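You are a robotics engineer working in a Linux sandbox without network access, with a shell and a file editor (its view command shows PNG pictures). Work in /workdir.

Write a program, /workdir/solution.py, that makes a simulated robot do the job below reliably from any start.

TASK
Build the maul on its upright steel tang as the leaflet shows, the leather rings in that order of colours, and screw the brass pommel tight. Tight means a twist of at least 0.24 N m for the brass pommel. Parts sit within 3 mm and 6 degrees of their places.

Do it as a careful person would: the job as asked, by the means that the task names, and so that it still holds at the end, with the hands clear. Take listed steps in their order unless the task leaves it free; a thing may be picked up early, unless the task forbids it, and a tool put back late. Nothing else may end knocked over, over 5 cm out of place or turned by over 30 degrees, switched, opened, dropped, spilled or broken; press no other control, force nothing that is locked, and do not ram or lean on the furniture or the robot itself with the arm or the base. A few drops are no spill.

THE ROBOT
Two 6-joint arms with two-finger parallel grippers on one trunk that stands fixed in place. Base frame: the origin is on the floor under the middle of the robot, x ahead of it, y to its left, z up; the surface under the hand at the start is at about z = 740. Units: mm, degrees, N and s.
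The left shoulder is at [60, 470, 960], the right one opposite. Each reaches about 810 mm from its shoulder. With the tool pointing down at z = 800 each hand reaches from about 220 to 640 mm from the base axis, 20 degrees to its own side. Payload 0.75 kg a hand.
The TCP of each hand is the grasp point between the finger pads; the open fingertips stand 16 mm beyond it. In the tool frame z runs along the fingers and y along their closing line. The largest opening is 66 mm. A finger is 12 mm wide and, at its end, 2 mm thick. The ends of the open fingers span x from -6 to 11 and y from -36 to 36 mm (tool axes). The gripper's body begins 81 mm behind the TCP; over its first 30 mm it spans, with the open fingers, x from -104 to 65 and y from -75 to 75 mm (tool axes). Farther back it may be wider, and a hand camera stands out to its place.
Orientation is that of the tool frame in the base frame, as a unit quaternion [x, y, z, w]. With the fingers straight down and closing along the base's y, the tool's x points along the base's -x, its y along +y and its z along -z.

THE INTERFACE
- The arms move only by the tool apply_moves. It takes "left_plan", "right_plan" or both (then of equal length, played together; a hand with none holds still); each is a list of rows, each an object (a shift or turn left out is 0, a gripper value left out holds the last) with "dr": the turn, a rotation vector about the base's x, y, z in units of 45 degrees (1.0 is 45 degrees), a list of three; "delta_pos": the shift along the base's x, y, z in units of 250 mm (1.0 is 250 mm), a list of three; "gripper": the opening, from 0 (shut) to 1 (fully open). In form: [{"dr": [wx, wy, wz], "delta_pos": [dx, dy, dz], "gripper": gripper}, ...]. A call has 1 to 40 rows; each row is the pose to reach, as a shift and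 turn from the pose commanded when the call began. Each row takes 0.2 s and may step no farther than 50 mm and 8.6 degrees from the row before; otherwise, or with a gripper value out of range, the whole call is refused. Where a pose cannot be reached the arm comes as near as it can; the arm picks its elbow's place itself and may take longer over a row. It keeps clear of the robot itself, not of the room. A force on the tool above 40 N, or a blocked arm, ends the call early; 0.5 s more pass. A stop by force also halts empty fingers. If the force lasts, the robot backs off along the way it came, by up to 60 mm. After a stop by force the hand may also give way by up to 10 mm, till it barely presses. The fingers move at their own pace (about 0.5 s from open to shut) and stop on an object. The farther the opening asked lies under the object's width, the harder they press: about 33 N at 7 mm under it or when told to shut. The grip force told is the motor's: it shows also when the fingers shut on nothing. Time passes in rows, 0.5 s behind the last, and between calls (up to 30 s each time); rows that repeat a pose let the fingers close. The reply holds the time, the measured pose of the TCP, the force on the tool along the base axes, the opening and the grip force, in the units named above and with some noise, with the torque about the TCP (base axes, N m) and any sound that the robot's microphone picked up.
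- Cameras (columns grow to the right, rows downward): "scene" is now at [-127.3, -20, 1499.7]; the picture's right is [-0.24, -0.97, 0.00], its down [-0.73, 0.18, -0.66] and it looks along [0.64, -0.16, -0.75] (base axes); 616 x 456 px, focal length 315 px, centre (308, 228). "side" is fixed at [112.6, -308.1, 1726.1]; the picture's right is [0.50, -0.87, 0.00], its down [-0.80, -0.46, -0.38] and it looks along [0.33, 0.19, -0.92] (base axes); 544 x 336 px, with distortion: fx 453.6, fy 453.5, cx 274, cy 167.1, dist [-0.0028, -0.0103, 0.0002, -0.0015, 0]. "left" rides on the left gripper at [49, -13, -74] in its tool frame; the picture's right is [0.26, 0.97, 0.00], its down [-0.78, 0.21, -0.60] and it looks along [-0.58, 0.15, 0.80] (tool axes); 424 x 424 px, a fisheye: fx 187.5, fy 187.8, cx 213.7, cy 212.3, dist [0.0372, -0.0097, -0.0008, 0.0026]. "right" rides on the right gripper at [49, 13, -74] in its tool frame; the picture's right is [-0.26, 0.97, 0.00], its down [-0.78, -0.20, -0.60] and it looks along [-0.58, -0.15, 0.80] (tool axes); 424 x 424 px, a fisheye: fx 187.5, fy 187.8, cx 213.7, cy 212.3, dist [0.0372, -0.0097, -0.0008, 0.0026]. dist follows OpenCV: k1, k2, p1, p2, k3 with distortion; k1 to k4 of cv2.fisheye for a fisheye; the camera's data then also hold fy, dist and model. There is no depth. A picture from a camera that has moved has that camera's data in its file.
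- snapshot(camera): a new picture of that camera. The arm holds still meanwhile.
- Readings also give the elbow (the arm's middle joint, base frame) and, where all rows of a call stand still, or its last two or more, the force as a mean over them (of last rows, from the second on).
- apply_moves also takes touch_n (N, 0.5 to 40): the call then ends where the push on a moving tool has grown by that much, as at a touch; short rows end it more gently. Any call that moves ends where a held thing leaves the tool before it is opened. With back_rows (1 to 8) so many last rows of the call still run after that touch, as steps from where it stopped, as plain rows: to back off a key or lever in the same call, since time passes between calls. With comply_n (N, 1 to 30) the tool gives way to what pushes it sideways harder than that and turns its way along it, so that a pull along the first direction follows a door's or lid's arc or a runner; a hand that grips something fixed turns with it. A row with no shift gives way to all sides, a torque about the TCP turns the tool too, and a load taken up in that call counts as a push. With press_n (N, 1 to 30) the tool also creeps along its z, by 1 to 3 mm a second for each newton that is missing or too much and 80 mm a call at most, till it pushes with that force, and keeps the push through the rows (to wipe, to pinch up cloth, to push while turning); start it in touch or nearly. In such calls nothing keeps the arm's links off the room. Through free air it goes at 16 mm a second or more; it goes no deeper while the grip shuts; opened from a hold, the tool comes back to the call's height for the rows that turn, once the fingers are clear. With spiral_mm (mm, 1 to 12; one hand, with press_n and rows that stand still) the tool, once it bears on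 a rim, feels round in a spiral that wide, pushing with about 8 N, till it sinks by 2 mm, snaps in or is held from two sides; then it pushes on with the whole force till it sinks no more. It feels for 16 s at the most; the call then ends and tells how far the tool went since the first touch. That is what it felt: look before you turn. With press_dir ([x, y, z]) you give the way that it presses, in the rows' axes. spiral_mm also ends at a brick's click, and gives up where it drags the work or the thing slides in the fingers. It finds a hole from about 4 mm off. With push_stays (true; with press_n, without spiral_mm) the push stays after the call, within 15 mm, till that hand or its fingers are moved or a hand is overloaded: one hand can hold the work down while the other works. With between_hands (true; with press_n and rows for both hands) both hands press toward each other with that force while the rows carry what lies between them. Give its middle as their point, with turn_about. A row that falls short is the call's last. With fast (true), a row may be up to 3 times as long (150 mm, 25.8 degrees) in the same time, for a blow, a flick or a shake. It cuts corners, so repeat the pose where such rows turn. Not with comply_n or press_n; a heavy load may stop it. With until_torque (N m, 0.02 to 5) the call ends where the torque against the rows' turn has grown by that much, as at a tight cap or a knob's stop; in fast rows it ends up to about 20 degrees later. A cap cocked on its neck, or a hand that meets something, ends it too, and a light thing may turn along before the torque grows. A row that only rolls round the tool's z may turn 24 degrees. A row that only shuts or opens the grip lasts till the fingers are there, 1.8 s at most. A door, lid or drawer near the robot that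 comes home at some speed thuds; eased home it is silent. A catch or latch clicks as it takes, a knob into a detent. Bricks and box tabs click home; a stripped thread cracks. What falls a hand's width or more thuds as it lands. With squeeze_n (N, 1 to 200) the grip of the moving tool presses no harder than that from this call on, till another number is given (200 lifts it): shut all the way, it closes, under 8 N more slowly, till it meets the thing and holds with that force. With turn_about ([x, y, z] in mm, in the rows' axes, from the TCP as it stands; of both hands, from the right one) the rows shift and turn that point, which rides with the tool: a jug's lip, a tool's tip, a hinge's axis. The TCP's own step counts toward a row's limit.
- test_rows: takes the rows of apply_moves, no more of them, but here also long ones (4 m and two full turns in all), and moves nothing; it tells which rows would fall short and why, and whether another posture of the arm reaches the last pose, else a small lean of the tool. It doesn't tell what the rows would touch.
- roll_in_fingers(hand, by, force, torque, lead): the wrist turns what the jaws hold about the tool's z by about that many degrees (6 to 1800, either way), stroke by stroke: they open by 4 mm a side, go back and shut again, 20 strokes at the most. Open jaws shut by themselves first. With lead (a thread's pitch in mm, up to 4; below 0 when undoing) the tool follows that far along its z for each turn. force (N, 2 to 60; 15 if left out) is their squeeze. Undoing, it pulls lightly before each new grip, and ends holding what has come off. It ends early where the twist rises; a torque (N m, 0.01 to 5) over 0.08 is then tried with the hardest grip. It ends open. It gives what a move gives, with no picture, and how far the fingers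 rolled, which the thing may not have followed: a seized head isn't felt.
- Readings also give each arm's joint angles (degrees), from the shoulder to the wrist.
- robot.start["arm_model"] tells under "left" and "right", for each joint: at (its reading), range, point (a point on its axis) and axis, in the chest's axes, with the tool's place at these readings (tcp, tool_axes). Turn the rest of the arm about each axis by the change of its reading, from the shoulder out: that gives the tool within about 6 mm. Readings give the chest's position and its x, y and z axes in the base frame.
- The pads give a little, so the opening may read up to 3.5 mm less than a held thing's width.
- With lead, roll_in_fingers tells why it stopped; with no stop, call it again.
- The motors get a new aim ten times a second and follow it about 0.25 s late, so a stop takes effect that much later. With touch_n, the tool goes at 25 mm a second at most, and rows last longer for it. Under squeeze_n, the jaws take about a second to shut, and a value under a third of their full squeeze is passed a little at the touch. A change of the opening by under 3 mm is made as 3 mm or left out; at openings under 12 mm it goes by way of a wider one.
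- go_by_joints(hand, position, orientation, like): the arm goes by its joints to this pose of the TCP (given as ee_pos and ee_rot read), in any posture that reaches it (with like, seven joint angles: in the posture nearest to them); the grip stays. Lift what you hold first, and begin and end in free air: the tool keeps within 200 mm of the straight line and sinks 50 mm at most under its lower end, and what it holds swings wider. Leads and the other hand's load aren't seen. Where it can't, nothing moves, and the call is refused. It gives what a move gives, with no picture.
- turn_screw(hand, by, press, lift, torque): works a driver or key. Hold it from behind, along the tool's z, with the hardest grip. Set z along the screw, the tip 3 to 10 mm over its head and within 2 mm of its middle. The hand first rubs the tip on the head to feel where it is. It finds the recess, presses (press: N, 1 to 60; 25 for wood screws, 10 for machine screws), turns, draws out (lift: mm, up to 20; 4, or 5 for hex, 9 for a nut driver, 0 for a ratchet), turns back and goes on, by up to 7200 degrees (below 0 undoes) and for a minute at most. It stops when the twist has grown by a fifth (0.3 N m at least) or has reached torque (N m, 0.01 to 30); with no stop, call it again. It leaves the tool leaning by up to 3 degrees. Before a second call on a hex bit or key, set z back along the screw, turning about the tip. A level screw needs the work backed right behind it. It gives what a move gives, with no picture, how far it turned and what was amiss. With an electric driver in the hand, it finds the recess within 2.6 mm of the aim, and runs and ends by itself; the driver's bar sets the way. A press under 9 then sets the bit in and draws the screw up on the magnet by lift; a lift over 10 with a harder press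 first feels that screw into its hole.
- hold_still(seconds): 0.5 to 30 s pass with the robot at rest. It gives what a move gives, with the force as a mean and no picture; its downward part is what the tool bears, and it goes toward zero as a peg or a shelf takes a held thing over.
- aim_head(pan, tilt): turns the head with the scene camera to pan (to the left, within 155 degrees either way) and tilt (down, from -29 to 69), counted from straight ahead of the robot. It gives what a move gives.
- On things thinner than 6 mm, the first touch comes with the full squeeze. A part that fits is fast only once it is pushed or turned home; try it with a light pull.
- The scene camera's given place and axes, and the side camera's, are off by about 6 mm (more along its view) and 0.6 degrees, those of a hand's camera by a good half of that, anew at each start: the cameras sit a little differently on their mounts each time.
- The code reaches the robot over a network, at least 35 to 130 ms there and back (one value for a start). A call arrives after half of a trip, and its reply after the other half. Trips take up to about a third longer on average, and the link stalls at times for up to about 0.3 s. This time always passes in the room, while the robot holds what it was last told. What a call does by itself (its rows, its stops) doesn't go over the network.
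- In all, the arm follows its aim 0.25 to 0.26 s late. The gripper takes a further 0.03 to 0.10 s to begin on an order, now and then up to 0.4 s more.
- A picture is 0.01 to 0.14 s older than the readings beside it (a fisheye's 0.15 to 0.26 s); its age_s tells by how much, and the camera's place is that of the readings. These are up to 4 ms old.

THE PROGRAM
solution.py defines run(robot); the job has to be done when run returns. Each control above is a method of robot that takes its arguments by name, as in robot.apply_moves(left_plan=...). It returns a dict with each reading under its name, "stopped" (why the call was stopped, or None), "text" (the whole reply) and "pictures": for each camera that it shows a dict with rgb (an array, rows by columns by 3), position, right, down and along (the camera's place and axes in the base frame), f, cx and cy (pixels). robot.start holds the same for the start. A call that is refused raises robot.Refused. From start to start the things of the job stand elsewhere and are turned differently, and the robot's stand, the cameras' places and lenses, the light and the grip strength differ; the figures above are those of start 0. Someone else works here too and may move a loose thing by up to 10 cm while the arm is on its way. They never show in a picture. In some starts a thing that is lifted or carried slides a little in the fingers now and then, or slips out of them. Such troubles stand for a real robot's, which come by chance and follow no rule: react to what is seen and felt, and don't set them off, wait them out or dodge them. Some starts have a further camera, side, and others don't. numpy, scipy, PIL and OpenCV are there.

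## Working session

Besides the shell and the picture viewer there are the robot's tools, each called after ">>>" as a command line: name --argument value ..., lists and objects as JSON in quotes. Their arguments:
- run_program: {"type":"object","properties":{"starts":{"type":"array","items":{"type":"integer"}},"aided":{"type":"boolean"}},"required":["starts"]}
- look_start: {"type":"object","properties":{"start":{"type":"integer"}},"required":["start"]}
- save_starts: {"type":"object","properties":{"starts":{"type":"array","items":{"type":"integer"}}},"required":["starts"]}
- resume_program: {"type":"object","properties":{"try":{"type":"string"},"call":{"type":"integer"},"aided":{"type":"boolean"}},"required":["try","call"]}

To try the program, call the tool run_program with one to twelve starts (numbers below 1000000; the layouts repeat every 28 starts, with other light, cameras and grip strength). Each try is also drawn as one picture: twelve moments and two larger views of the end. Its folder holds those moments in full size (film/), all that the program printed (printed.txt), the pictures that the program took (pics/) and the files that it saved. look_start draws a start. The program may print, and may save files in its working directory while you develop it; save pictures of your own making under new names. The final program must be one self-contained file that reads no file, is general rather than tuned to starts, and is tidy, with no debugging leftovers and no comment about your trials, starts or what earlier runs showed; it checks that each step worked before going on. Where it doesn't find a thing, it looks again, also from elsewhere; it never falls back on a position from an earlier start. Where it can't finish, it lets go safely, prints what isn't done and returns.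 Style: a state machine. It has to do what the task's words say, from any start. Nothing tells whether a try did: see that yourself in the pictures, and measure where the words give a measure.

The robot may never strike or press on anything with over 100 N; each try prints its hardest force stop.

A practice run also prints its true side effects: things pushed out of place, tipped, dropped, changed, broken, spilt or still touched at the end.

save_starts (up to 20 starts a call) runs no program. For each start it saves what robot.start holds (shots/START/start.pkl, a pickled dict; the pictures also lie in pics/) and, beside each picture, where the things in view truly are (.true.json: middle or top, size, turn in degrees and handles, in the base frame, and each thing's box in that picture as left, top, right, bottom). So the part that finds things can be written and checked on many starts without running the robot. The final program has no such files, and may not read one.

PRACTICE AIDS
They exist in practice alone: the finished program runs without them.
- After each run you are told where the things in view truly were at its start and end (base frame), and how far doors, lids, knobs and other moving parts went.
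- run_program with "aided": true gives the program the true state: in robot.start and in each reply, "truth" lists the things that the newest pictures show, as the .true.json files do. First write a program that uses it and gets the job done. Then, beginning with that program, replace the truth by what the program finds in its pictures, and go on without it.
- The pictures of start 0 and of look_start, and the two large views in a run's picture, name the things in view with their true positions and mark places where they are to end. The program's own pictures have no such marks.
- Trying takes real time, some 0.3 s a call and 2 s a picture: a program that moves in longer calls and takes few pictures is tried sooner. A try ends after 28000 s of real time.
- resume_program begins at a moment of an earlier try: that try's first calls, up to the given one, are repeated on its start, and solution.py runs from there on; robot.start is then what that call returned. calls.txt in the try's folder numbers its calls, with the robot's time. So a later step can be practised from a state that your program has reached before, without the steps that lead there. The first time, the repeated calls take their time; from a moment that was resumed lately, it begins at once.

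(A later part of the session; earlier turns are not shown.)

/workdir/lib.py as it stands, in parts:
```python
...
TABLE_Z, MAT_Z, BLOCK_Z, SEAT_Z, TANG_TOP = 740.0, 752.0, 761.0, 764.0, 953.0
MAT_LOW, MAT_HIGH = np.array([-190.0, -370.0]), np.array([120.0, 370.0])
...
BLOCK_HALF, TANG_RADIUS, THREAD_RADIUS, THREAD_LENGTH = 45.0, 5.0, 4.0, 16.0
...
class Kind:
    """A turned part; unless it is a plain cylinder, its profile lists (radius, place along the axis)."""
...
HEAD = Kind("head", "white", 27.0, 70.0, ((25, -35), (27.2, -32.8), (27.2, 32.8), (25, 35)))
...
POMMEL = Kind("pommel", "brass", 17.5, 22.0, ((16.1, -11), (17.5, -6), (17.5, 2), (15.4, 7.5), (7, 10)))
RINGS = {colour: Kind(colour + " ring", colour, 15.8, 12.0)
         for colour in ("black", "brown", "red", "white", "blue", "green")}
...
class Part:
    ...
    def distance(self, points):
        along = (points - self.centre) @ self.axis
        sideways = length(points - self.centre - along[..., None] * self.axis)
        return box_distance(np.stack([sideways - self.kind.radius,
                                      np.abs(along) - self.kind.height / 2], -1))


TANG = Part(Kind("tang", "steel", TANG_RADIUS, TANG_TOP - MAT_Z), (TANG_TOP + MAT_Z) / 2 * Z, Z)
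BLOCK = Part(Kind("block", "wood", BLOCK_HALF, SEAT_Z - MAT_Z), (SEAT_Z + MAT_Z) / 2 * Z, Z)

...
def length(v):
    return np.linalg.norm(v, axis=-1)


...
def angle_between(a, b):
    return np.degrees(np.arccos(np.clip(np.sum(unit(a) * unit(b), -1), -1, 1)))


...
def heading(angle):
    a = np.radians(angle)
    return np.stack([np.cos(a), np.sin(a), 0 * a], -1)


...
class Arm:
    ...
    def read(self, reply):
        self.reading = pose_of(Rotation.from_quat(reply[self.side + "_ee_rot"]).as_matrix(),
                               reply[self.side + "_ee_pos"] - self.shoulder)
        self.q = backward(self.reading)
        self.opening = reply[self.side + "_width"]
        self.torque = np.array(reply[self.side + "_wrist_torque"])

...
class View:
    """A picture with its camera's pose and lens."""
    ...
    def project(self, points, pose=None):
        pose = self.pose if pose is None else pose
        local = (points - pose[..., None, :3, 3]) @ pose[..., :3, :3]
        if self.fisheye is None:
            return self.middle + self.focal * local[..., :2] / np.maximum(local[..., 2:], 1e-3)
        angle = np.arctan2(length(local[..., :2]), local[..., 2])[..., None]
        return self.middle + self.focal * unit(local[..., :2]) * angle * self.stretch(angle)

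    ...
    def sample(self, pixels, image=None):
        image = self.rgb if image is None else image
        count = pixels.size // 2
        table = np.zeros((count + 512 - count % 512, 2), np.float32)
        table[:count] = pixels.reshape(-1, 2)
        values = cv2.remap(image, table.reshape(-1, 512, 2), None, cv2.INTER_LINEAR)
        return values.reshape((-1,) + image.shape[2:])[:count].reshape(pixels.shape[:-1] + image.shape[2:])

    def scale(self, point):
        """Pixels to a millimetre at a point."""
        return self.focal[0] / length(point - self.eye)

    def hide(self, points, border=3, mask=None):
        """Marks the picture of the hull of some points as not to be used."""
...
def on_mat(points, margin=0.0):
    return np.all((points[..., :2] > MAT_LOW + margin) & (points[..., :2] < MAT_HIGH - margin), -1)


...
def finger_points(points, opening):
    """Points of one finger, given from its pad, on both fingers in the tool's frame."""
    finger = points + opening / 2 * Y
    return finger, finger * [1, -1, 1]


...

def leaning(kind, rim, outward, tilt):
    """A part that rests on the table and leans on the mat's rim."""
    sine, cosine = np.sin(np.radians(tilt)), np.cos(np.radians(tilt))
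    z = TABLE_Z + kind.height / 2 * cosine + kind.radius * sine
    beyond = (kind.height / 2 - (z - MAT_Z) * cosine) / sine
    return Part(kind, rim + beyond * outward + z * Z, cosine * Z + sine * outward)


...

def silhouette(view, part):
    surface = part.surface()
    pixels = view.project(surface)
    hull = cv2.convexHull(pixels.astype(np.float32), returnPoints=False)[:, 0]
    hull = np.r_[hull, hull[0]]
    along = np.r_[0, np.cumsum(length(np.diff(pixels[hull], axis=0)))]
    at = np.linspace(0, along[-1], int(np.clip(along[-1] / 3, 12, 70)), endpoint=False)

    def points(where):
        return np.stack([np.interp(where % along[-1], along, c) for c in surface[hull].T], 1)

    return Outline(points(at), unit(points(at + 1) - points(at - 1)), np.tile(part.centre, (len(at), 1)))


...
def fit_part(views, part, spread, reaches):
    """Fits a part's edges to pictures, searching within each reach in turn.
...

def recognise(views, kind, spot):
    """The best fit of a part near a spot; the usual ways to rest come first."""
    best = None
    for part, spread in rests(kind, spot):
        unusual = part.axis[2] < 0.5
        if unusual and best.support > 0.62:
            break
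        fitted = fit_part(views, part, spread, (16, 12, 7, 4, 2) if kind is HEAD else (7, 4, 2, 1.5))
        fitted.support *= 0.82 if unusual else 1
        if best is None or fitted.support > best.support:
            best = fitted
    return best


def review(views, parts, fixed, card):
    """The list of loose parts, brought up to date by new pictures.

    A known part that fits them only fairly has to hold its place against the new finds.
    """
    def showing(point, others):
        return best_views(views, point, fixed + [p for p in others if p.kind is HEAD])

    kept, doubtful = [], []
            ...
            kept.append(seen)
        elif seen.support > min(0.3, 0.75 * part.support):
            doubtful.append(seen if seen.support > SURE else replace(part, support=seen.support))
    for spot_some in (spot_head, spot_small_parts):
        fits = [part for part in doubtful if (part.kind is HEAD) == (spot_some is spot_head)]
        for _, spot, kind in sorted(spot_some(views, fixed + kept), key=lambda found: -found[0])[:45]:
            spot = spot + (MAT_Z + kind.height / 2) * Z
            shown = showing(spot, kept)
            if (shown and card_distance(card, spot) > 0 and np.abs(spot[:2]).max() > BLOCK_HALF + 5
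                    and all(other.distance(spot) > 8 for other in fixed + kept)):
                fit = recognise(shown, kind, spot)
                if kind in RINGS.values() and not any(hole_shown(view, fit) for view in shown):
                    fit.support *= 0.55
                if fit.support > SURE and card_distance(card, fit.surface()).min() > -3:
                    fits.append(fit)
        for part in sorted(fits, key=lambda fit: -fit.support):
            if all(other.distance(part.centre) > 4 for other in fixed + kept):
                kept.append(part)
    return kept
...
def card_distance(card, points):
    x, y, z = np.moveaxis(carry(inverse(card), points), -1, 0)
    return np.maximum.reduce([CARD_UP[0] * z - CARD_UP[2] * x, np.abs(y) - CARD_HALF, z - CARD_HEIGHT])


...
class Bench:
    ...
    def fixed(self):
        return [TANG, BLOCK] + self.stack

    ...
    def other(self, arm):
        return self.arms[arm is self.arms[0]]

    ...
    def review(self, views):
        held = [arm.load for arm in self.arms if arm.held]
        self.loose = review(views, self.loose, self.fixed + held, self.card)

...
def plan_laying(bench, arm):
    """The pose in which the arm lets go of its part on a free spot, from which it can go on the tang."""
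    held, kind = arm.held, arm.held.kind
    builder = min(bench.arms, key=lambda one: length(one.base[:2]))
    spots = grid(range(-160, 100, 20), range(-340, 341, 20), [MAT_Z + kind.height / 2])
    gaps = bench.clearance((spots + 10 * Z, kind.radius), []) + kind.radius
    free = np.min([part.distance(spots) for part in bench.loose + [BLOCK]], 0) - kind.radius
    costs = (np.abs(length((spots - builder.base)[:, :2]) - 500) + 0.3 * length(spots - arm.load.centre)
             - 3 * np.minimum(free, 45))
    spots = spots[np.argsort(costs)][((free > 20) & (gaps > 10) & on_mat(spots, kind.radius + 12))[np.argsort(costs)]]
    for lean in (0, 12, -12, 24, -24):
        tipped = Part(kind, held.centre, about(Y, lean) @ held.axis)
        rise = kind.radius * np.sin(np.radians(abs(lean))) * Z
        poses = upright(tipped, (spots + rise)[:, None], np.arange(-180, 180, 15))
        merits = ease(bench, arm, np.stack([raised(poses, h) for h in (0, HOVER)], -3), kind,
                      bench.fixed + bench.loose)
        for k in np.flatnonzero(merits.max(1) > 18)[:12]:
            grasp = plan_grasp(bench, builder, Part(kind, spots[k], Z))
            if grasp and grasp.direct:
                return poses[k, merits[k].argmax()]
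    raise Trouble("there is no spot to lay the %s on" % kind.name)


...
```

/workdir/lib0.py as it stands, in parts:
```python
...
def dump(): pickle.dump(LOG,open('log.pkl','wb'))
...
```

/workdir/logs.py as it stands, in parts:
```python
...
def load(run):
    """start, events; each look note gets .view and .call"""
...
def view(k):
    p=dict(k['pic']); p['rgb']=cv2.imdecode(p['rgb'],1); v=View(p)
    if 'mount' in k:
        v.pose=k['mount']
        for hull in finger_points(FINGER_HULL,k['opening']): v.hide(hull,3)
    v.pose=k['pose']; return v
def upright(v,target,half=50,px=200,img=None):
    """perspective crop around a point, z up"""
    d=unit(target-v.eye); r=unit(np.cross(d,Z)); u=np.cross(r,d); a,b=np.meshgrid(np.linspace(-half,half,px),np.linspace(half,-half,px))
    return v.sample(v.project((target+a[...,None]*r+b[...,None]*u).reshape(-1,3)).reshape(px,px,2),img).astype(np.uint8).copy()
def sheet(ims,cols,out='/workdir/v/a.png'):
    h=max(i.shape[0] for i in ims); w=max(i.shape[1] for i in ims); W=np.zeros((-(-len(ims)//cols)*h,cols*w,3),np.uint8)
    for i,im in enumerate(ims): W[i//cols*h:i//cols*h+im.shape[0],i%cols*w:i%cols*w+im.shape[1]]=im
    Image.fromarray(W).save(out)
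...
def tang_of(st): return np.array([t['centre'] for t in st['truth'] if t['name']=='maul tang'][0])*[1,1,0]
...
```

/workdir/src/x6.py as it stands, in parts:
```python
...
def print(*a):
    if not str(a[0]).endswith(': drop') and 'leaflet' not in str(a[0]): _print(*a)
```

>>> run_program --starts '[0,2,5,8,10,13,18,19]' --aided true

```text
start 0: the program ran to its end; ended at 609 s after 243 calls; force stops 0; side effects: none; picture: runs/019_start0/film.png
truly, at the start (base frame, mm): maul head middle [513.0, 39.0, 787.0], turned -141.0 degrees; brass collar middle [554.0, -360.0, 757.0], turned 39.0 degrees; leather grip ring middle [441.0, 92.0, 758.0], turned -90.0 degrees; leather grip ring middle [385.0, -476.0, 758.0], turned -62.0 degrees; leather grip ring middle [351.0, -135.0, 758.0], turned 56.0 degrees; leather grip ring middle [337.0, -417.0, 758.0], turned -85.0 degrees; leather grip ring middle [492.0, -76.0, 758.0], turned -158.0 degrees; leather grip ring middle [283.0, -169.0, 758.0], turned -8.0 degrees; leather grip ring middle [352.0, 8.0, 758.0], turned 79.0 degrees; leather grip ring middle [294.0, -347.0, 758.0], turned 32.0 degrees; brass pommel middle [504.0, -282.0, 763.0], turned -66.0 degrees; maul tang middle [466.0, -178.0, 853.0], turned -90.0 degrees; spare grip ring middle [441.0, -308.0, 758.0], turned -90.0 degrees; maul board middle [431.0, -178.0, 750.0], turned -90.0 degrees; spare grip ring middle [441.0, -48.0, 758.0], turned -90.0 degrees; maul leaflet middle [741.0, -258.0, 873.0], turned -91.0 degrees
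truly, at the end (base frame, mm): maul head middle [466.0, -177.0, 799.0], turned -149.0 degrees; brass collar middle [419.0, -285.0, 764.0], turned -94.0 degrees; leather grip ring middle [441.0, 92.0, 758.0], turned -90.0 degrees; leather grip ring middle [385.0, -476.0, 758.0], turned -62.0 degrees; leather grip ring middle [351.0, -135.0, 758.0], turned 56.0 degrees; leather grip ring middle [337.0, -417.0, 758.0], turned -85.0 degrees; leather grip ring middle [492.0, -76.0, 758.0], turned -158.0 degrees; leather grip ring middle [283.0, -169.0, 758.0], turned -8.0 degrees; leather grip ring middle [352.0, 8.0, 758.0], turned 79.0 degrees; leather grip ring middle [294.0, -347.0, 758.0], turned 32.0 degrees; brass pommel middle [504.0, -282.0, 763.0], turned -66.0 degrees; spare grip ring middle [441.0, -308.0, 758.0], turned -90.0 degrees
The collar is not on the tang.
Not done: putting on collar, black ring, brown ring, brown ring, white ring, red ring, white ring, brown ring, black ring, pommel.
calls 243 time 609 cpu 67

start 2: the program ran to its end; ended at 1365 s after 744 calls; force stops 0; side effects: maul collar was dropped, not set down; maul pommel was dropped, not set down; maul head was dropped, not set down; picture: runs/019_start2/film.png
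truly, at the start (base frame, mm): maul head middle [678.0, 181.0, 787.0], turned -68.0 degrees; brass collar middle [663.0, -135.0, 757.0], turned 95.0 degrees; leather grip ring middle [541.0, 192.0, 758.0], turned -90.0 degrees; leather grip ring middle [413.0, -363.0, 758.0], turned 157.0 degrees; leather grip ring middle [450.0, 208.0, 758.0], turned -34.0 degrees; leather grip ring middle [526.0, -302.0, 758.0], turned 75.0 degrees; leather grip ring middle [414.0, -42.0, 758.0], turned -25.0 degrees; leather grip ring middle [395.0, 83.0, 758.0], turned 72.0 degrees; leather grip ring middle [384.0, -255.0, 758.0], turned 61.0 degrees; leather grip ring middle [539.0, -156.0, 758.0], turned 107.0 degrees; brass pommel middle [665.0, -245.0, 763.0], turned -1.0 degrees; spare grip ring middle [541.0, 52.0, 758.0], turned -90.0 degrees; maul tang middle [566.0, -78.0, 853.0], turned -90.0 degrees; maul board middle [531.0, -78.0, 750.0], turned -90.0 degrees
truly, at the end (base frame, mm): maul head middle [566.0, -77.0, 799.0], turned -164.0 degrees; brass collar middle [567.0, -78.0, 839.0], turned 46.0 degrees; leather grip ring middle [566.0, -78.0, 934.0], turned -150.0 degrees; leather grip ring middle [566.0, -78.0, 874.0], turned -136.0 degrees; leather grip ring middle [566.0, -78.0, 922.0], turned -91.0 degrees; leather grip ring middle [567.0, -79.0, 910.0], turned 58.0 degrees; leather grip ring middle [566.0, -78.0, 898.0], turned -7.0 degrees; leather grip ring middle [566.0, -78.0, 886.0], turned 80.0 degrees; leather grip ring middle [566.0, -79.0, 862.0], turned -164.0 degrees; leather grip ring middle [566.0, -78.0, 850.0], turned 75.0 degrees; brass pommel middle [566.0, -78.0, 958.0], turned -3.0 degrees
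The head is not on the tang.
Done: the maul is built and its pommel is tight.
calls 744 time 1365 cpu 144

start 5: the program ran to its end; ended at 240 s after 170 calls; force stops 0; side effects: none; picture: runs/019_start5/film.png
truly, at the start (base frame, mm): maul head middle [690.0, 170.0, 787.0], turned -70.0 degrees; brass collar middle [698.0, -328.0, 757.0], turned 131.0 degrees; leather grip ring middle [591.0, 242.0, 758.0], turned -90.0 degrees; leather grip ring middle [521.0, -353.0, 758.0], turned 121.0 degrees; leather grip ring middle [460.0, -93.0, 758.0], turned 31.0 degrees; leather grip ring middle [620.0, -388.0, 758.0], turned 77.0 degrees; leather grip ring middle [500.0, 274.0, 758.0], turned -90.0 degrees; leather grip ring middle [473.0, 210.0, 758.0], turned 162.0 degrees; leather grip ring middle [439.0, -280.0, 758.0], turned 77.0 degrees; leather grip ring middle [460.0, -155.0, 758.0], turned -2.0 degrees; brass pommel middle [659.0, -138.0, 763.0], turned -162.0 degrees; spare grip ring middle [591.0, -158.0, 758.0], turned -90.0 degrees; maul tang middle [616.0, -28.0, 853.0], turned -90.0 degrees; spare grip ring middle [591.0, 102.0, 758.0], turned -90.0 degrees; maul board middle [581.0, -28.0, 750.0], turned -90.0 degrees
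truly, at the end (base frame, mm): maul head middle [726.0, 45.0, 778.0], turned -108.0 degrees; brass collar middle [698.0, -328.0, 757.0], turned 131.0 degrees; leather grip ring middle [591.0, 242.0, 758.0], turned -90.0 degrees; leather grip ring middle [521.0, -353.0, 758.0], turned 121.0 degrees; leather grip ring middle [460.0, -93.0, 758.0], turned 31.0 degrees; leather grip ring middle [620.0, -388.0, 758.0], turned 77.0 degrees; leather grip ring middle [500.0, 274.0, 758.0], turned -90.0 degrees; leather grip ring middle [473.0, 210.0, 758.0], turned 162.0 degrees; leather grip ring middle [439.0, -280.0, 758.0], turned 77.0 degrees; leather grip ring middle [460.0, -155.0, 758.0], turned -2.0 degrees; brass pommel middle [659.0, -138.0, 763.0], turned -162.0 degrees
Not done: putting on head, collar, black ring, brown ring, brown ring, white ring, red ring, white ring, brown ring, black ring, pommel.
calls 170 time 240 cpu 74

start 8: the program ran to its end; ended at 2203 s after 1051 calls; force stops 0; side effects: maul head was dropped, not set down; maul collar was dropped, not set down; maul pommel was dropped, not set down; picture: runs/019_start8/film.png
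truly, at the start (base frame, mm): maul head middle [644.0, 154.0, 787.0], turned 34.0 degrees; brass collar middle [662.0, -201.0, 757.0], turned -36.0 degrees; leather grip ring middle [541.0, 292.0, 758.0], turned -90.0 degrees; leather grip ring middle [385.0, -189.0, 758.0], turned 23.0 degrees; leather grip ring middle [420.0, -103.0, 758.0], turned 146.0 degrees; leather grip ring middle [419.0, -244.0, 758.0], turned -3.0 degrees; leather grip ring middle [401.0, 25.0, 758.0], turned -151.0 degrees; leather grip ring middle [416.0, 185.0, 758.0], turned 178.0 degrees; leather grip ring middle [472.0, -197.0, 758.0], turned 179.0 degrees; leather grip ring middle [410.0, -29.0, 758.0], turned -13.0 degrees; brass pommel middle [607.0, -276.0, 763.0], turned 151.0 degrees; spare grip ring middle [541.0, -108.0, 758.0], turned -90.0 degrees; spare grip ring middle [541.0, 152.0, 758.0], turned -90.0 degrees; maul tang middle [566.0, 22.0, 853.0], turned -90.0 degrees; maul board middle [531.0, 22.0, 750.0], turned -90.0 degrees
truly, at the end (base frame, mm): maul head middle [566.0, 21.0, 799.0], turned -85.0 degrees; brass collar middle [566.0, 21.0, 839.0], turned -160.0 degrees; leather grip ring middle [567.0, 22.0, 850.0], turned 167.0 degrees; leather grip ring middle [566.0, 21.0, 874.0], turned 71.0 degrees; leather grip ring middle [566.0, 22.0, 922.0], turned -90.0 degrees; leather grip ring middle [566.0, 22.0, 910.0], turned -37.0 degrees; leather grip ring middle [567.0, 22.0, 898.0], turned 171.0 degrees; leather grip ring middle [566.0, 21.0, 886.0], turned -126.0 degrees; leather grip ring middle [566.0, 21.0, 862.0], turned 97.0 degrees; leather grip ring middle [567.0, 22.0, 934.0], turned -125.0 degrees; brass pommel middle [1097.0, -473.0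, 97.0], turned -64.0 degrees; maul tang middle [566.0, 22.0, 853.0], turned -90.0 degrees; spare grip ring middle [541.0, 152.0, 758.0], turned -90.0 degrees; maul board middle [531.0, 22.0, 750.0], turned -90.0 degrees; spare grip ring middle [541.0, -108.0, 758.0], turned -90.0 degrees; maul leaflet middle [835.0, -21.0, 873.0], turned -87.0 degrees
thread: the left arm was stopped: stopped in row 12 (left hand): the held thing left the tool; the commanded pose is now the measured one
The black ring is not on the tang.
The pommel is not on the tang.
search: the pommel is nowhere to be seen
search: the pommel is nowhere to be seen
search: the pommel is nowhere to be seen
search: the pommel is nowhere to be seen
search: the pommel is nowhere to be seen
search: the pommel is nowhere to be seen
search: the pommel is nowhere to be seen
search: the pommel is nowhere to be seen
time cap
calls 1051 time 2203 cpu 325

start 10: the program ran to its end; ended at 232 s after 171 calls; force stops 0; side effects: none; picture: runs/019_start10/film.png
truly, at the start (base frame, mm): maul head middle [612.0, 184.0, 787.0], turned -5.0 degrees; brass collar middle [657.0, -129.0, 757.0], turned -54.0 degrees; leather grip ring middle [541.0, 242.0, 758.0], turned -90.0 degrees; leather grip ring middle [588.0, -337.0, 758.0], turned 3.0 degrees; leather grip ring middle [412.0, 43.0, 758.0], turned -10.0 degrees; leather grip ring middle [591.0, -231.0, 758.0], turned 82.0 degrees; leather grip ring middle [447.0, -33.0, 758.0], turned 122.0 degrees; leather grip ring middle [466.0, 223.0, 758.0], turned 135.0 degrees; leather grip ring middle [410.0, 166.0, 758.0], turned 119.0 degrees; leather grip ring middle [420.0, -314.0, 758.0], turned 179.0 degrees; brass pommel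 middle [676.0, -351.0, 763.0], turned -117.0 degrees; maul tang middle [566.0, -28.0, 853.0], turned -90.0 degrees; spare grip ring middle [541.0, -158.0, 758.0], turned -90.0 degrees; maul board middle [531.0, -28.0, 750.0], turned -90.0 degrees; spare grip ring middle [541.0, 102.0, 758.0], turned -90.0 degrees
truly, at the end (base frame, mm): maul head middle [628.0, 74.0, 779.0], turned -25.0 degrees; brass collar middle [657.0, -129.0, 757.0], turned -54.0 degrees; leather grip ring middle [541.0, 242.0, 758.0], turned -90.0 degrees; leather grip ring middle [588.0, -337.0, 758.0], turned 3.0 degrees; leather grip ring middle [412.0, 43.0, 758.0], turned -10.0 degrees; leather grip ring middle [591.0, -231.0, 758.0], turned 82.0 degrees; leather grip ring middle [447.0, -33.0, 758.0], turned 122.0 degrees; leather grip ring middle [466.0, 223.0, 758.0], turned 135.0 degrees; leather grip ring middle [410.0, 166.0, 758.0], turned 119.0 degrees; leather grip ring middle [420.0, -314.0, 758.0], turned 179.0 degrees; brass pommel middle [676.0, -351.0, 763.0], turned -117.0 degrees
Not done: putting on head, collar, black ring, brown ring, brown ring, white ring, red ring, white ring, brown ring, black ring, pommel.
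calls 171 time 232 cpu 66

start 13: the program ran to its end; ended at 287 s after 203 calls; force stops 0; side effects: none; picture: runs/019_start13/film.png
truly, at the start (base frame, mm): maul head middle [575.0, 14.0, 787.0], turned -98.0 degrees; brass collar middle [548.0, -470.0, 757.0], turned 76.0 degrees; leather grip ring middle [491.0, 142.0, 758.0], turned -90.0 degrees; leather grip ring middle [435.0, -384.0, 758.0], turned -125.0 degrees; leather grip ring middle [385.0, 118.0, 758.0], turned -124.0 degrees; leather grip ring middle [360.0, -365.0, 758.0], turned -8.0 degrees; leather grip ring middle [385.0, -175.0, 758.0], turned 80.0 degrees; leather grip ring middle [343.0, 27.0, 758.0], turned -115.0 degrees; leather grip ring middle [400.0, -27.0, 758.0], turned 0.0 degrees; leather grip ring middle [416.0, -461.0, 758.0], turned -44.0 degrees; brass pommel middle [600.0, -181.0, 763.0], turned -81.0 degrees; maul tang middle [516.0, -128.0, 853.0], turned -90.0 degrees; maul board middle [481.0, -128.0, 750.0], turned -90.0 degrees; spare grip ring middle [491.0, -258.0, 758.0], turned -90.0 degrees; spare grip ring middle [491.0, 2.0, 758.0], turned -90.0 degrees
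truly, at the end (base frame, mm): maul head middle [517.0, -128.0, 799.0], turned 49.0 degrees; brass collar middle [559.0, -187.0, 762.0], turned -11.0 degrees; leather grip ring middle [491.0, 142.0, 758.0], turned -90.0 degrees; leather grip ring middle [435.0, -384.0, 758.0], turned -125.0 degrees; leather grip ring middle [385.0, 118.0, 758.0], turned -124.0 degrees; leather grip ring middle [360.0, -365.0, 758.0], turned -8.0 degrees; leather grip ring middle [385.0, -175.0, 758.0], turned 80.0 degrees; leather grip ring middle [343.0, 27.0, 758.0], turned -115.0 degrees; leather grip ring middle [400.0, -27.0, 758.0], turned 0.0 degrees; leather grip ring middle [416.0, -461.0, 758.0], turned -44.0 degrees; brass pommel middle [600.0, -181.0, 763.0], turned -81.0 degrees
Not done: putting on collar, black ring, brown ring, brown ring, white ring, red ring, white ring, brown ring, black ring, pommel.
calls 203 time 287 cpu 56

start 18: the program ran to its end; ended at 195 s after 170 calls; force stops 0; side effects: none; picture: runs/019_start18/film.png
truly, at the start (base frame, mm): maul head middle [678.0, 191.0, 787.0], turned -69.0 degrees; brass collar middle [663.0, -246.0, 757.0], turned 169.0 degrees; leather grip ring middle [591.0, 342.0, 758.0], turned -90.0 degrees; leather grip ring middle [541.0, -209.0, 758.0], turned -177.0 degrees; leather grip ring middle [538.0, 176.0, 758.0], turned 8.0 degrees; leather grip ring middle [561.0, -293.0, 758.0], turned 178.0 degrees; leather grip ring middle [502.0, 323.0, 758.0], turned 121.0 degrees; leather grip ring middle [614.0, 266.0, 758.0], turned -5.0 degrees; leather grip ring middle [427.0, -59.0, 758.0], turned -64.0 degrees; leather grip ring middle [462.0, 191.0, 758.0], turned -97.0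 degrees; brass pommel middle [729.0, -265.0, 763.0], turned -150.0 degrees; maul tang middle [616.0, 72.0, 853.0], turned -90.0 degrees; spare grip ring middle [591.0, 202.0, 758.0], turned -90.0 degrees
truly, at the end (base frame, mm): maul head middle [723.0, 136.0, 778.0], turned -125.0 degrees; brass collar middle [663.0, -246.0, 757.0], turned 169.0 degrees; leather grip ring middle [591.0, 342.0, 758.0], turned -90.0 degrees; leather grip ring middle [541.0, -209.0, 758.0], turned -177.0 degrees; leather grip ring middle [538.0, 176.0, 758.0], turned 8.0 degrees; leather grip ring middle [561.0, -293.0, 758.0], turned 178.0 degrees; leather grip ring middle [502.0, 323.0, 758.0], turned 121.0 degrees; leather grip ring middle [614.0, 266.0, 758.0], turned -5.0 degrees; leather grip ring middle [427.0, -59.0, 758.0], turned -64.0 degrees; leather grip ring middle [462.0, 191.0, 758.0], turned -97.0 degrees; brass pommel middle [729.0, -265.0, 763.0], turned -150.0 degrees
Not done: putting on head, collar, black ring, brown ring, brown ring, white ring, red ring, white ring, brown ring, black ring, pommel.
calls 170 time 195 cpu 45

start 19: the program ran to its end; ended at 2203 s after 1012 calls; force stops 0; side effects: none; picture: runs/019_start19/film.png
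truly, at the start (base frame, mm): maul head middle [572.0, -138.0, 787.0], turned -85.0 degrees; brass collar middle [543.0, -528.0, 757.0], turned -156.0 degrees; leather grip ring middle [441.0, 92.0, 758.0], turned -90.0 degrees; leather grip ring middle [382.0, -448.0, 758.0], turned -110.0 degrees; leather grip ring middle [289.0, -51.0, 758.0], turned -163.0 degrees; leather grip ring middle [463.0, -544.0, 758.0], turned -18.0 degrees; leather grip ring middle [440.0, 152.0, 758.0], turned -96.0 degrees; leather grip ring middle [334.0, -195.0, 758.0], turned -141.0 degrees; leather grip ring middle [319.0, -323.0, 758.0], turned -40.0 degrees; leather grip ring middle [393.0, -365.0, 758.0], turned -156.0 degrees; brass pommel middle [566.0, -414.0, 763.0], turned 92.0 degrees; spare grip ring middle [441.0, -48.0, 758.0], turned -90.0 degrees; maul tang middle [466.0, -178.0, 853.0], turned -90.0 degrees; maul board middle [431.0, -178.0, 750.0], turned -90.0 degrees; spare grip ring middle [441.0, -308.0, 758.0], turned -90.0 degrees
truly, at the end (base frame, mm): maul head middle [466.0, -178.0, 799.0], turned -127.0 degrees; brass collar middle [467.0, -178.0, 839.0], turned 103.0 degrees; leather grip ring middle [466.0, -178.0, 850.0], turned -141.0 degrees; leather grip ring middle [466.0, -178.0, 874.0], turned -4.0 degrees; leather grip ring middle [289.0, -51.0, 758.0], turned -163.0 degrees; leather grip ring middle [466.0, -178.0, 886.0], turned -158.0 degrees; leather grip ring middle [466.0, -177.0, 898.0], turned -149.0 degrees; leather grip ring middle [162.0, -151.0, 52.0], turned -5.0 degrees; leather grip ring middle [466.0, -178.0, 862.0], turned 78.0 degrees; leather grip ring middle [474.0, -229.0, 765.0], turned 102.0 degrees; brass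 pommel middle [566.0, -414.0, 763.0], turned 92.0 degrees; spare grip ring middle [441.0, -48.0, 758.0], turned -90.0 degrees; maul tang middle [466.0, -178.0, 853.0], turned -90.0 degrees; maul board middle [431.0, -178.0, 750.0], turned -90.0 degrees; spare grip ring middle [441.0, -308.0, 758.0], turned -90.0 degrees
The white ring is not on the tang.
search: the white ring is nowhere to be seen
search: the white ring is nowhere to be seen
search: the white ring is nowhere to be seen
search: the white ring is nowhere to be seen
search: the white ring is nowhere to be seen
search: the white ring is nowhere to be seen
search: the white ring is nowhere to be seen
search: the white ring is nowhere to be seen
search: the white ring is nowhere to be seen
search: the white ring is nowhere to be seen
time cap
calls 1012 time 2203 cpu 336
```

```bash
cd /workdir; export OMP_NUM_THREADS=1 OPENBLAS_NUM_THREADS=1
cat > /tmp/drops.py <<'E'
import sys,glob; sys.path.insert(0,'/workdir')
from logs import *
np.set_printoptions(precision=0,suppress=True,linewidth=220)
for d in sorted(glob.glob('/workdir/runs/%s_*'%sys.argv[1])):
    st,ev=load(d.split('/')[-1]); tang=tang_of(st); cur=None
    def flush():
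        if cur: print(d[-7:],'%-10s'%cur['kind'],'call',cur['n'],'from',cur['at'],'->',cur.get('to'),'states',' '.join(cur['st'])[:70],'dt %d'%(T-cur['t']))
    T=0; prev={}
    for t,n,k in ev:
        if 'time' in k and t!='snapshot': T=k['time']
        if t=='drop': flush(); cur=dict(kind=k['kind'],n=n,at=k['at'],st=[],t=T); known=list(prev.values())
        if t=='state' and cur:
            cur['st'].append(k['name'][:3])
            if k['name']=='lower': flush(); cur=None
        if t=='look':
            for x in k['truth'] or []:
                c=np.array(x['centre'])-tang
                if cur and 'to' not in cur and cur['kind'].split()[-1] in x['name'] and c[2]<800 and all(length(c-o)>4 for o in known): cur['to']='%s tilt %d'%(c,x['tilt'])
                prev[tuple(c.round())]=c
    flush()
E
python3 /tmp/drops.py 019
```

```text
_start0 head       call 47 from [ 22. 129. 958.] -> [ 33. 162. 787.] tilt 0 states rec sea cho app pic thr low dt 35
_start0 collar     call 88 from [ -1. -13. 982.] -> [ -47. -107.  764.] tilt 19 states rec ins sea cho app cho sea cho app cho sea cho app cho sea cho app ch dt 450
start10 head       call 47 from [   4.   18. 1016.] -> [ 62. 102. 779.] tilt 90 states rec sea cho sea cho sea cho sea cho sea cho sea cho sea cho sea cho se dt 142
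start13 head       call 43 from [   4.   74. 1020.] -> [ 54.  89. 779.] tilt 90 states rec sea cho app pic thr low dt 46
start13 collar     call 84 from [ 35. -34. 988.] -> [ 43. -59. 762.] tilt 15 states rec sea cho sea cho sea cho sea cho sea cho sea cho sea cho sea cho se dt 118
start18 head       call 47 from [  44.   94. 1095.] -> [107.  64. 778.] tilt 90 states rec sea cho sea cho sea cho sea cho sea cho sea cho sea cho sea cho se dt 108
start19 head       call 45 from [ 104.  -48. 1020.] -> [155. -96. 775.] tilt 0 states rec sea cho app pic thr low dt 30
start19 collar     call 83 from [  84. -272.  864.] -> [  81. -301.  757.] tilt 0 states rec sea cho app pic thr low dt 36
start19 black ring call 120 from [ -13.  -36. 1030.] -> [  8. -51. 765.] tilt 152 states rec sea cho app pic thr low dt 225
start19 brown ring call 225 from [-16. -63. 978.] -> [-26. -83. 758.] tilt 0 states rec sea cho app pic thr low dt 36
start19 brown ring call 261 from [  2. -98. 970.] -> [   5. -114.  758.] tilt 0 states rec sea cho app pic thr low dt 44
start19 white ring call 304 from [  -6. -176.  905.] -> [  -5. -235.  758.] tilt 0 states rec sea cho app pic thr low dt 35
start19 red ring   call 341 from [  5. 251. 921.] -> [ -5. 289. 758.] tilt 0 states rec sea cho app pic thr low dt 50
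start19 white ring call 380 from [ -0.  -2. 982.] -> [-304.   27.   52.] tilt 180 states rec ins sea rec cho sea rec cho sea rec cho sea rec cho sea rec cho se dt 1436
_start2 head       call 48 from [   2.    1. 1019.] -> [ 29. 111. 779.] tilt 90 states rec ins sea cho app pic thr low dt 67
_start2 collar     call 299 from [  76.  -67. 1010.] -> [ 85. -56. 757.] tilt 0 states rec sea cho app pic thr low dt 36
_start2 black ring call 340 from [-10. -56. 910.] -> [-19. -65. 758.] tilt 0 states rec sea cho app pic thr low dt 31
_start2 brown ring call 382 from [-134. -203.  813.] -> [-144. -218.  758.] tilt 0 states rec sea cho app pic thr low dt 42
_start2 brown ring call 423 from [  6. -43. 978.] -> [  7. -58. 763.] tilt 19 states rec sea cho app pic thr lay cho app pic thr low dt 62
_start2 white ring call 485 from [ -16. -125. 1015.] -> [  61. -170.  767.] tilt 90 states rec sea cho app pic thr low dt 35
_start2 red ring   call 526 from [-110.   33.  868.] -> [-130.   36.  758.] tilt 0 states rec sea cho app pic thr low dt 33
_start2 white ring call 569 from [  75. -157.  870.] -> [  43. -148.  758.] tilt 180 states rec sea cho app pic thr low dt 36
_start2 brown ring call 610 from [-88. 240. 825.] -> [-103.  266.  758.] tilt 0 states rec sea cho app pic thr low dt 38
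_start2 black ring call 652 from [-47. 243. 804.] -> [-32. 264. 758.] tilt 0 states rec sea cho app pic lay cho app pic thr low dt 71
_start2 pommel     call 712 from [ 37. -56. 982.] -> [ 58. -81. 763.] tilt 0 states rec sea cho app pic thr low dt 35
_start5 head       call 46 from [  17.   16. 1026.] -> [110.  73. 778.] tilt 91 states rec sea cho sea cho sea cho sea cho sea cho sea cho sea cho sea cho se dt 150
_start8 head       call 49 from [  22.   51. 1038.] -> [ 26.  74. 787.] tilt 0 states rec sea cho app pic thr rec sea cho app pic thr low dt 62
_start8 collar     call 108 from [  -2.  -38. 1008.] -> [ 11. -64. 762.] tilt 13 states rec sea cho app pic thr lay cho app pic thr low dt 76
_start8 black ring call 169 from [ -6.  -6. 981.] -> [-140. -201.  767.] tilt 90 states rec ins sea cho app pic thr low dt 74
_start8 brown ring call 222 from [-12. -30. 988.] -> [-39. -89. 767.] tilt 90 states rec sea cho app pic thr low dt 47
_start8 brown ring call 263 from [-110.    6. 1006.] -> [-136.    8.  758.] tilt 0 states rec sea cho app pic thr low dt 45
_start8 white ring call 306 from [-21.  26. 997.] -> [  2.  70. 758.] tilt 180 states rec sea cho app pic thr low dt 31
_start8 red ring   call 345 from [-38.  21. 982.] -> [-77.  49. 758.] tilt 0 states rec sea cho app pic thr low dt 33
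_start8 white ring call 388 from [-16. -62. 987.] -> [-45. -91. 767.] tilt 90 states rec sea cho app pic thr low dt 37
_start8 brown ring call 433 from [-51. -47. 929.] -> [-50. -62. 767.] tilt 90 states rec sea cho app pic thr low dt 46
_start8 black ring call 473 from [-117. -126.  878.] -> [-139. -122.  758.] tilt 180 states rec sea cho app pic thr low dt 43
_start8 pommel     call 514 from [ -2.   1. 988.] -> [ 531. -495.   97.] tilt 87 states rec ins sea rec cho sea rec cho sea rec cho sea rec cho sea rec cho se dt 1306
```

```bash
cd /workdir; for n in 5 10 18 13 0; do echo == $n; grep -A14 -m1 "DROP $( [ $n = 13 -o $n = 0 ] && echo collar || echo head)" runs/019_start$n/trace.txt | cut -c1-170; done
```

```text
== 5
   DROP head from [  17.3   15.5 1026.2]
   !! Trouble('drop')
recover [call 46, 90 s]
search [call 48, 93 s]
   + head [111.3  74.2 779. ] 90 s0.47 err [1.3 1.2 1. ] tilt 91
choose [call 51, 106 s]
search [call 51, 106 s]
   + head [111.3  74.2 779. ] 90 s0.50 err [1.3 1.2 1. ] tilt 91
choose [call 53, 108 s]
search [call 53, 108 s]
   + head [111.3  73.9 779. ] 90 s0.50 err [1.3 0.9 1. ] tilt 91
choose [call 55, 110 s]
search [call 55, 110 s]
   + head [111.6  74.3 779. ] 90 s0.49 err [1.6 1.3 1. ] tilt 91
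choose [call 57, 112 s]
== 10
   DROP head from [   3.6   18.3 1015.6]
   !! Trouble('drop')
recover [call 47, 89 s]
search [call 49, 93 s]
   + head [ 62.2 102.9 779. ] 90 s0.67 err [ 0.2  0.9 -0. ] tilt 90
choose [call 52, 104 s]
search [call 52, 104 s]
   + head [ 62.3 102.9 779. ] 90 s0.64 err [ 0.3  0.9 -0. ] tilt 90
choose [call 54, 106 s]
search [call 54, 106 s]
   + head [ 62.1 102.6 779. ] 90 s0.66 err [ 0.1  0.6 -0. ] tilt 90
choose [call 56, 109 s]
search [call 56, 109 s]
   + head [ 62.1 102.7 779. ] 90 s0.67 err [ 0.1  0.7 -0. ] tilt 90
choose [call 58, 110 s]
== 18
   DROP head from [  44.3   93.8 1095.1]
   !! Trouble('drop')
recover [call 47, 87 s]
search [call 49, 90 s]
   + head [106.5  63.9 779. ] 90 s0.67 err [-0.5 -0.1  1. ] tilt 90
choose [call 51, 93 s]
search [call 51, 93 s]
   + head [106.5  64.1 779. ] 90 s0.69 err [-0.5  0.1  1. ] tilt 90
choose [call 53, 95 s]
search [call 53, 95 s]
   + head [106.5  63.9 779. ] 90 s0.68 err [-0.5 -0.1  1. ] tilt 90
choose [call 55, 96 s]
search [call 55, 96 s]
   + head [106.5  64.1 779. ] 90 s0.68 err [-0.5  0.1  1. ] tilt 90
choose [call 57, 98 s]
== 13
   DROP collar from [ 35.2 -34.2 987.7]
   !! Trouble('drop')
recover [call 84, 168 s]
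search [call 86, 172 s]
   + collar [ 46.2 -54.2 757. ] 0 s0.72 err [ 3.2  4.8 -5. ] tilt 15
   + green ring [-35.1 124.4 758. ] 0 s0.65 err [-0.1 -1.6 -0. ] tilt 0
choose [call 88, 175 s]
search [call 88, 175 s]
   + collar [ 46.  -54.2 757. ] 0 s0.67 err [ 3.   4.8 -5. ] tilt 15
   + pommel [ 39.3 -64.  769.5] 90 s0.54 err [-44.7 -11.    6.5] tilt 0
choose [call 90, 177 s]
search [call 90, 177 s]
   + collar [ 46.  -54.2 757. ] 0 s0.72 err [ 3.   4.8 -5. ] tilt 15
choose [call 92, 178 s]
search [call 92, 178 s]
== 0
   DROP collar from [ -0.7 -13.2 982.1]
   !! Trouble('drop')
recover [call 88, 158 s]
inspect [call 90, 162 s]
   stacked collar [ -0.2  -0.1 837.8] 0 s0.02 err [ 46.8 106.9  73.8] tilt 19
   stacked collar [ -0.2   0.4 836.4] 0 s0.00 err [ 46.8 107.4  72.4] tilt 19
   stacked collar [ -0.6  -0.7 836.4] 0 s0.00 err [ 46.4 106.3  72.4] tilt 19
   stacked collar [  0.2   0.3 830.9] 0 s0.02 err [ 47.2 107.3  66.9] tilt 19
search [call 97, 171 s]
   + collar [ -41.7 -107.3  757. ] 0 s0.76 err [ 5.3 -0.3 -7. ] tilt 19
choose [call 99, 178 s]
approach [call 99, 178 s] right collar [ -41.7 -107.3  757. ] 0 s0.76 err [ 5.3 -0.3 -7. ] tilt 19 direct merit 60.81 yaw 144 tilt 39
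   - collar [ -41.7 -107.3  757. ] 0 s0.76 err [ 5.3 -0.3 -7. ] tilt 19
choose [call 102, 187 s]
search [call 102, 187 s]
```

```bash
cd /workdir; export OMP_NUM_THREADS=1 OPENBLAS_NUM_THREADS=1
python3 - <<'E'
from logs import *
ims=[]
def looks(run,a,b):
    st,ev=load(run); return [(n,k) for t,n,k in ev if t=='look' and a<=n<=b]
for run,a,b,c,m in (('019_start13',86,92,[43,-59,762],2),('019_start0',97,102,[-47,-107,764],2),('019_start19',120,205,[8,-51,765],2),('019_start10',47,52,[30,50,770],2),('019_start18',47,52,[107,64,778],1),('019_start2',40,42,[0,0,764],1),('019_start2',423,432,[7,-58,763],2)):
    L=[(view(k),n) for n,k in looks(run,a,b)]; c=np.array(c,float)
    L=[(v,n) for v,n in L if v.sample(v.project(c[None]),v.free)[0]>.9]
    for v,n in sorted(L,key=lambda x:-x[0].scale(c))[:m]:
        im=upright(v,c,75,300); im=(255*(im/255.)**.8).astype(np.uint8); cv2.putText(im,'%s %d %.1f'%(run[4:],n,v.scale(c)),(3,14),0,.5,(255,255,0),1); ims.append(im)
sheet(ims,4)
E
```

```text
(no output)
```

View /workdir/v/a.png

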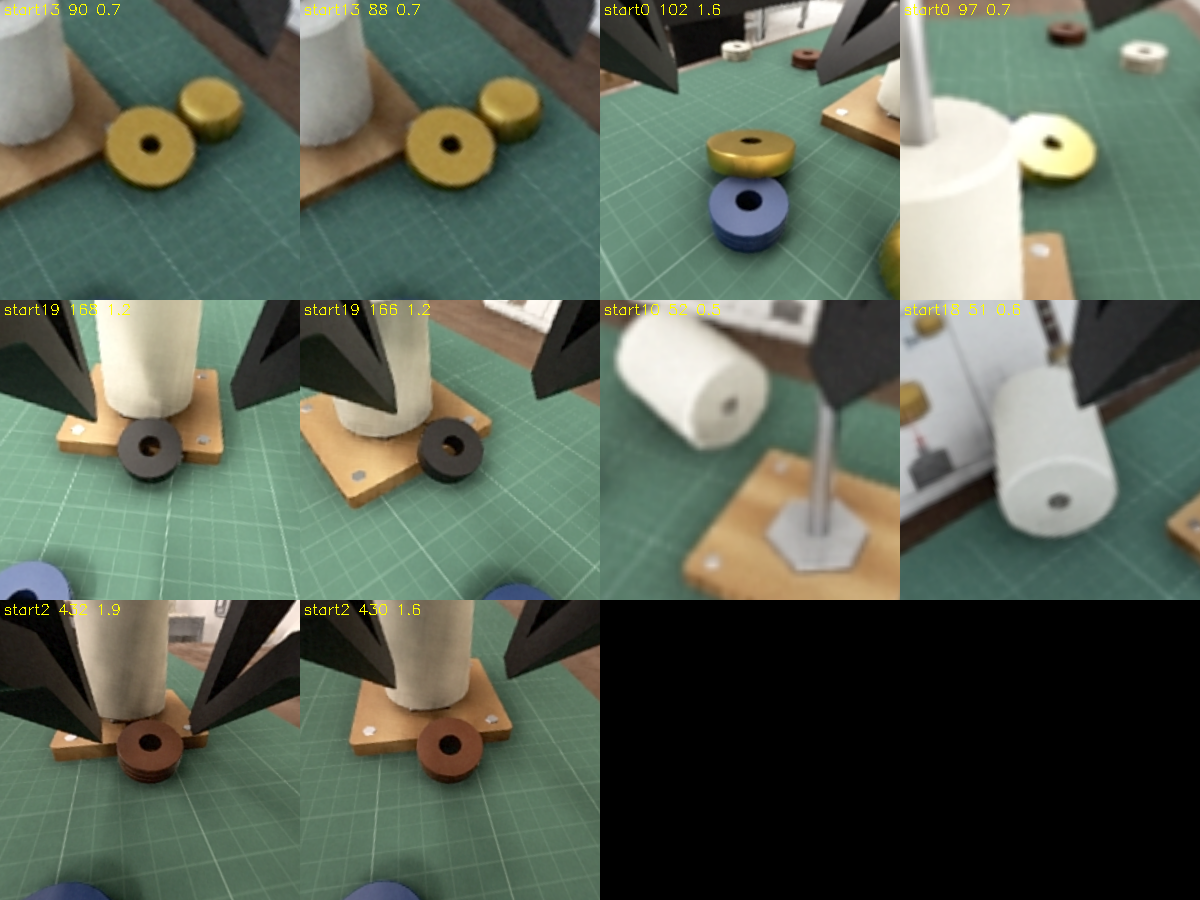

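```bash
cd /workdir; export OMP_NUM_THREADS=1 OPENBLAS_NUM_THREADS=1; cp lib.py /tmp/lib_old.py; cp -r src /tmp/src_018
cat > /tmp/sub.py <<'E'
def sub(path, old, new):
    path='/workdir/src/'+dict(A='a_geom.py',B='b_arm.py',C='c_view.py',D='d_parts.py',E='e_bench.py',F='f_job.py').get(path,path)
    s=open(path).read()
    assert s.count(old)==1, (path, old, s.count(old))
    open(path,'w').write(s.replace(old,new))
def between(path, first, last, new):
    path='/workdir/src/'+dict(A='a_geom.py',B='b_arm.py',C='c_view.py',D='d_parts.py',E='e_bench.py',F='f_job.py').get(path,path)
    s=open(path).read(); i=s.index(first); j=s.index(last,i)
    open(path,'w').write(s[:i]+new+s[j:])
E
PYTHONPATH=/tmp python3 - <<'E'
from sub import *
between('D','def leaning(','def silhouette(','''def level_under(spot, margin=0.0):
    """The height of the block, the mat or the table, whichever comes that near a spot."""
    if np.abs(spot[:2]).max() < BLOCK_HALF + margin:
        return BLOCK_Z
    return MAT_Z if on_mat(spot, -margin) else TABLE_Z


def tipped(kind, spot, level, outward, tilt):
    """A part over a spot that touches a level with its outward edge."""
    sine, cosine = np.sin(np.radians(tilt)), np.cos(np.radians(tilt))
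    z = level + kind.height / 2 * cosine + kind.radius * sine
    return Part(kind, spot * [1, 1, 0] + z * Z, cosine * Z + sine * outward)


def leaning(kind, rim, outward, tilt):
    """A part that rests on the table and leans on the mat's rim."""
    part = tipped(kind, rim, TABLE_Z, outward, tilt)
    part.centre += outward * (kind.height / 2 - (part.centre[2] - MAT_Z) * part.axis[2]) / (part.axis @ outward)
    return part


def rests(kind, spot):
    """The ways a part may rest near a spot, usual ones first, each with its twist's covariance and a weight."""
    level = level_under(spot, 4)
    slack = np.diag(np.square([0.1, 0.1, 0.1, 6, 6, 0.1]))
    yield tipped(kind, spot, level, X, 0), slack, 1.0
    for outward in (X, Y, -X, -Y):
        beyond = spot @ outward - max(MAT_LOW @ outward[:2], MAT_HIGH @ outward[:2])
        if -8 < beyond < kind.radius + 10 and kind is not HEAD:
            part, steeper = (leaning(kind, spot - beyond * outward, outward, tilt) for tilt in (35, 45))
            along = np.cross(Z, outward)
            freedoms = np.array([np.r_[10 * along, steeper.centre - part.centre], np.r_[0, 0, 0, 6 * along]])
            yield part, freedoms.T @ freedoms + np.diag(np.square([1.5, 1.5, 1.5, 1, 1, 0.6])), 1.0
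    for outward in heading(np.arange(0, 360, 60)):
        lower = level_under(spot + kind.radius * outward)
        part, steeper = (tipped(kind, spot, lower, outward, tilt) for tilt in (20, 26))
        freedoms = np.array([np.r_[6 * np.cross(Z, outward), steeper.centre - part.centre], np.r_[20 * Z, 0, 0, 0]])
        yield part, freedoms.T @ freedoms + slack, 0.88
    for outward in heading(np.arange(0, 360 if kind is POMMEL else 180, 45)):
        yield tipped(kind, spot, level, outward, 90), slack + np.diag([0, 0, 25.0 ** 2, 0, 0, 0]), 0.82


''')
between('D','def recognise(','def review(','''def recognise(views, kind, spot):
    """The best fit of a part near a spot."""
    best = None
    for part, spread, weight in rests(kind, spot):
        if weight < 1 and best.support > weight - 0.2:
            break
        fitted = fit_part(views, part, spread, (16, 12, 7, 4, 2) if kind is HEAD else (7, 4, 2, 1.5))
        fitted.support *= weight
        if best is None or fitted.support > best.support:
            best = fitted
    return best


''')
sub('D','''            if (shown and card_distance(card, spot) > 0 and np.abs(spot[:2]).max() > BLOCK_HALF + 5
                    and all(other.distance(spot) > 8 for other in fixed + kept)):
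''','''            if shown and card_distance(card, spot) > 0 and all(other.distance(spot) > 8 for other in fixed + kept):
''')
sub('A','BLOCK = Part(Kind("block", "wood", BLOCK_HALF, SEAT_Z - MAT_Z), (SEAT_Z + MAT_Z) / 2 * Z, Z)','FOOT = Part(Kind("tang\'s foot", "steel", 23.0, SEAT_Z - MAT_Z), (SEAT_Z + MAT_Z) / 2 * Z, Z)')
sub('E','[TANG, BLOCK] + self.stack','[TANG, FOOT] + self.stack')
sub('E',"free = np.min([part.distance(spots) for part in bench.loose + [BLOCK]], 0) - kind.radius","free = np.min([part.distance(spots) for part in bench.loose] + [np.abs(spots[:, :2]).max(1) - BLOCK_HALF], 0) - kind.radius")
E
sh build.sh dev.py
cat > /tmp/rv.py <<'E'
"""from-scratch reviews of logged looks; usage: rv.py LIB PATTERN STRIDE"""
import sys,glob,time,importlib,pickle; sys.path[:0]=['/workdir','/tmp']
import logs
from logs import load,tang_of,cv2,np,length
L=importlib.import_module(sys.argv[1])
def mk(k):
    p=dict(k['pic']); p['rgb']=cv2.imdecode(p['rgb'],1); v=L.View(p); v.pose=k['mount']
    for hull in L.finger_points(L.FINGER_HULL,k['opening']): v.hide(hull,3)
    v.pose=k['pose']; return v
ORDER=[L.HEAD,L.COLLAR]+[L.RINGS[c] for c in 'black brown brown white red white brown black'.split()]+[L.POMMEL]
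def world(st,ev):
    tang=tang_of(st); count=0; state=''
    for t,n,k in ev:
        if t=='scene': card=k['card']
        if t=='state':
            if state=='inspect' and k['name']=='choose': count+=1
            state=k['name']
        if t=='look' and not k['held'] and k['info'].any() and state not in('inspect',):
            z=L.SEAT_Z; stack=[]
            for kind in ORDER[:count]: stack.append(L.Part(kind,(z+kind.height/2)*L.Z,L.Z)); z+=kind.height
            yield n,k,state,[L.TANG,getattr(L,'FOOT',None) or L.BLOCK]+stack,card,[(x['name'],np.array(x['centre'])-tang,x['tilt']) for x in k['truth'] or []]
def one(d):
    st,ev=load(d); out=[]
    for i,(n,k,state,fixed,card,truth) in enumerate(world(st,ev)):
        if i%int(sys.argv[3]) or n>600: continue
        v=mk(k); t=time.process_time(); R=L.review([v],[],fixed,card); t=time.process_time()-t; rows=[]
        for p in R:
            T=[x for x in truth if p.kind.name.split()[-1] in x[0] and length(x[1]-p.centre)<20]
            rows.append((p.kind.name,p.centre,L.angle_between(p.axis,L.Z),p.support,v.scale(p.centre),T[0] if T else None))
        out.append((d,n,state,t,rows))
    return out
if __name__=='__main__':
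    from multiprocessing import Pool
    with Pool(2) as P: O=sum(P.map(one,[d.split('/')[-1] for d in sorted(glob.glob('/workdir/runs/'+sys.argv[2]))],1),[])
    pickle.dump(O,open('/tmp/rv_%s_%s.pkl'%(sys.argv[1],sys.argv[2][:3]),'wb'))
    R=[(o[0],o[1])+r for o in O for r in o[4]]
    ph=[r for r in R if r[7] is None]; ok=[r for r in R if r[7]]
    fold=lambda a:min(a,180-a)
    print('reviews',len(O),'cpu %.2f'%np.mean([o[3] for o in O]),'found',len(ok),'phantoms',len(ph),'on block',sum(abs(r[3][:2]).max()<55 for r in ph),'wrong tilt',sum(abs(fold(r[4])-fold(r[7][2]))>12 for r in ok),'of them near',sum(abs(fold(r[4])-fold(r[7][2]))>12 and r[6]>1.2 for r in ok))
E
python3 /tmp/rv.py lib_old '018*' 2; python3 /tmp/rv.py lib '018*' 2
```

```text
reviews 190 cpu 0.69 found 589 phantoms 22 on block 0 wrong tilt 1 of them near 0
reviews 190 cpu 1.65 found 588 phantoms 171 on block 100 wrong tilt 9 of them near 0
```

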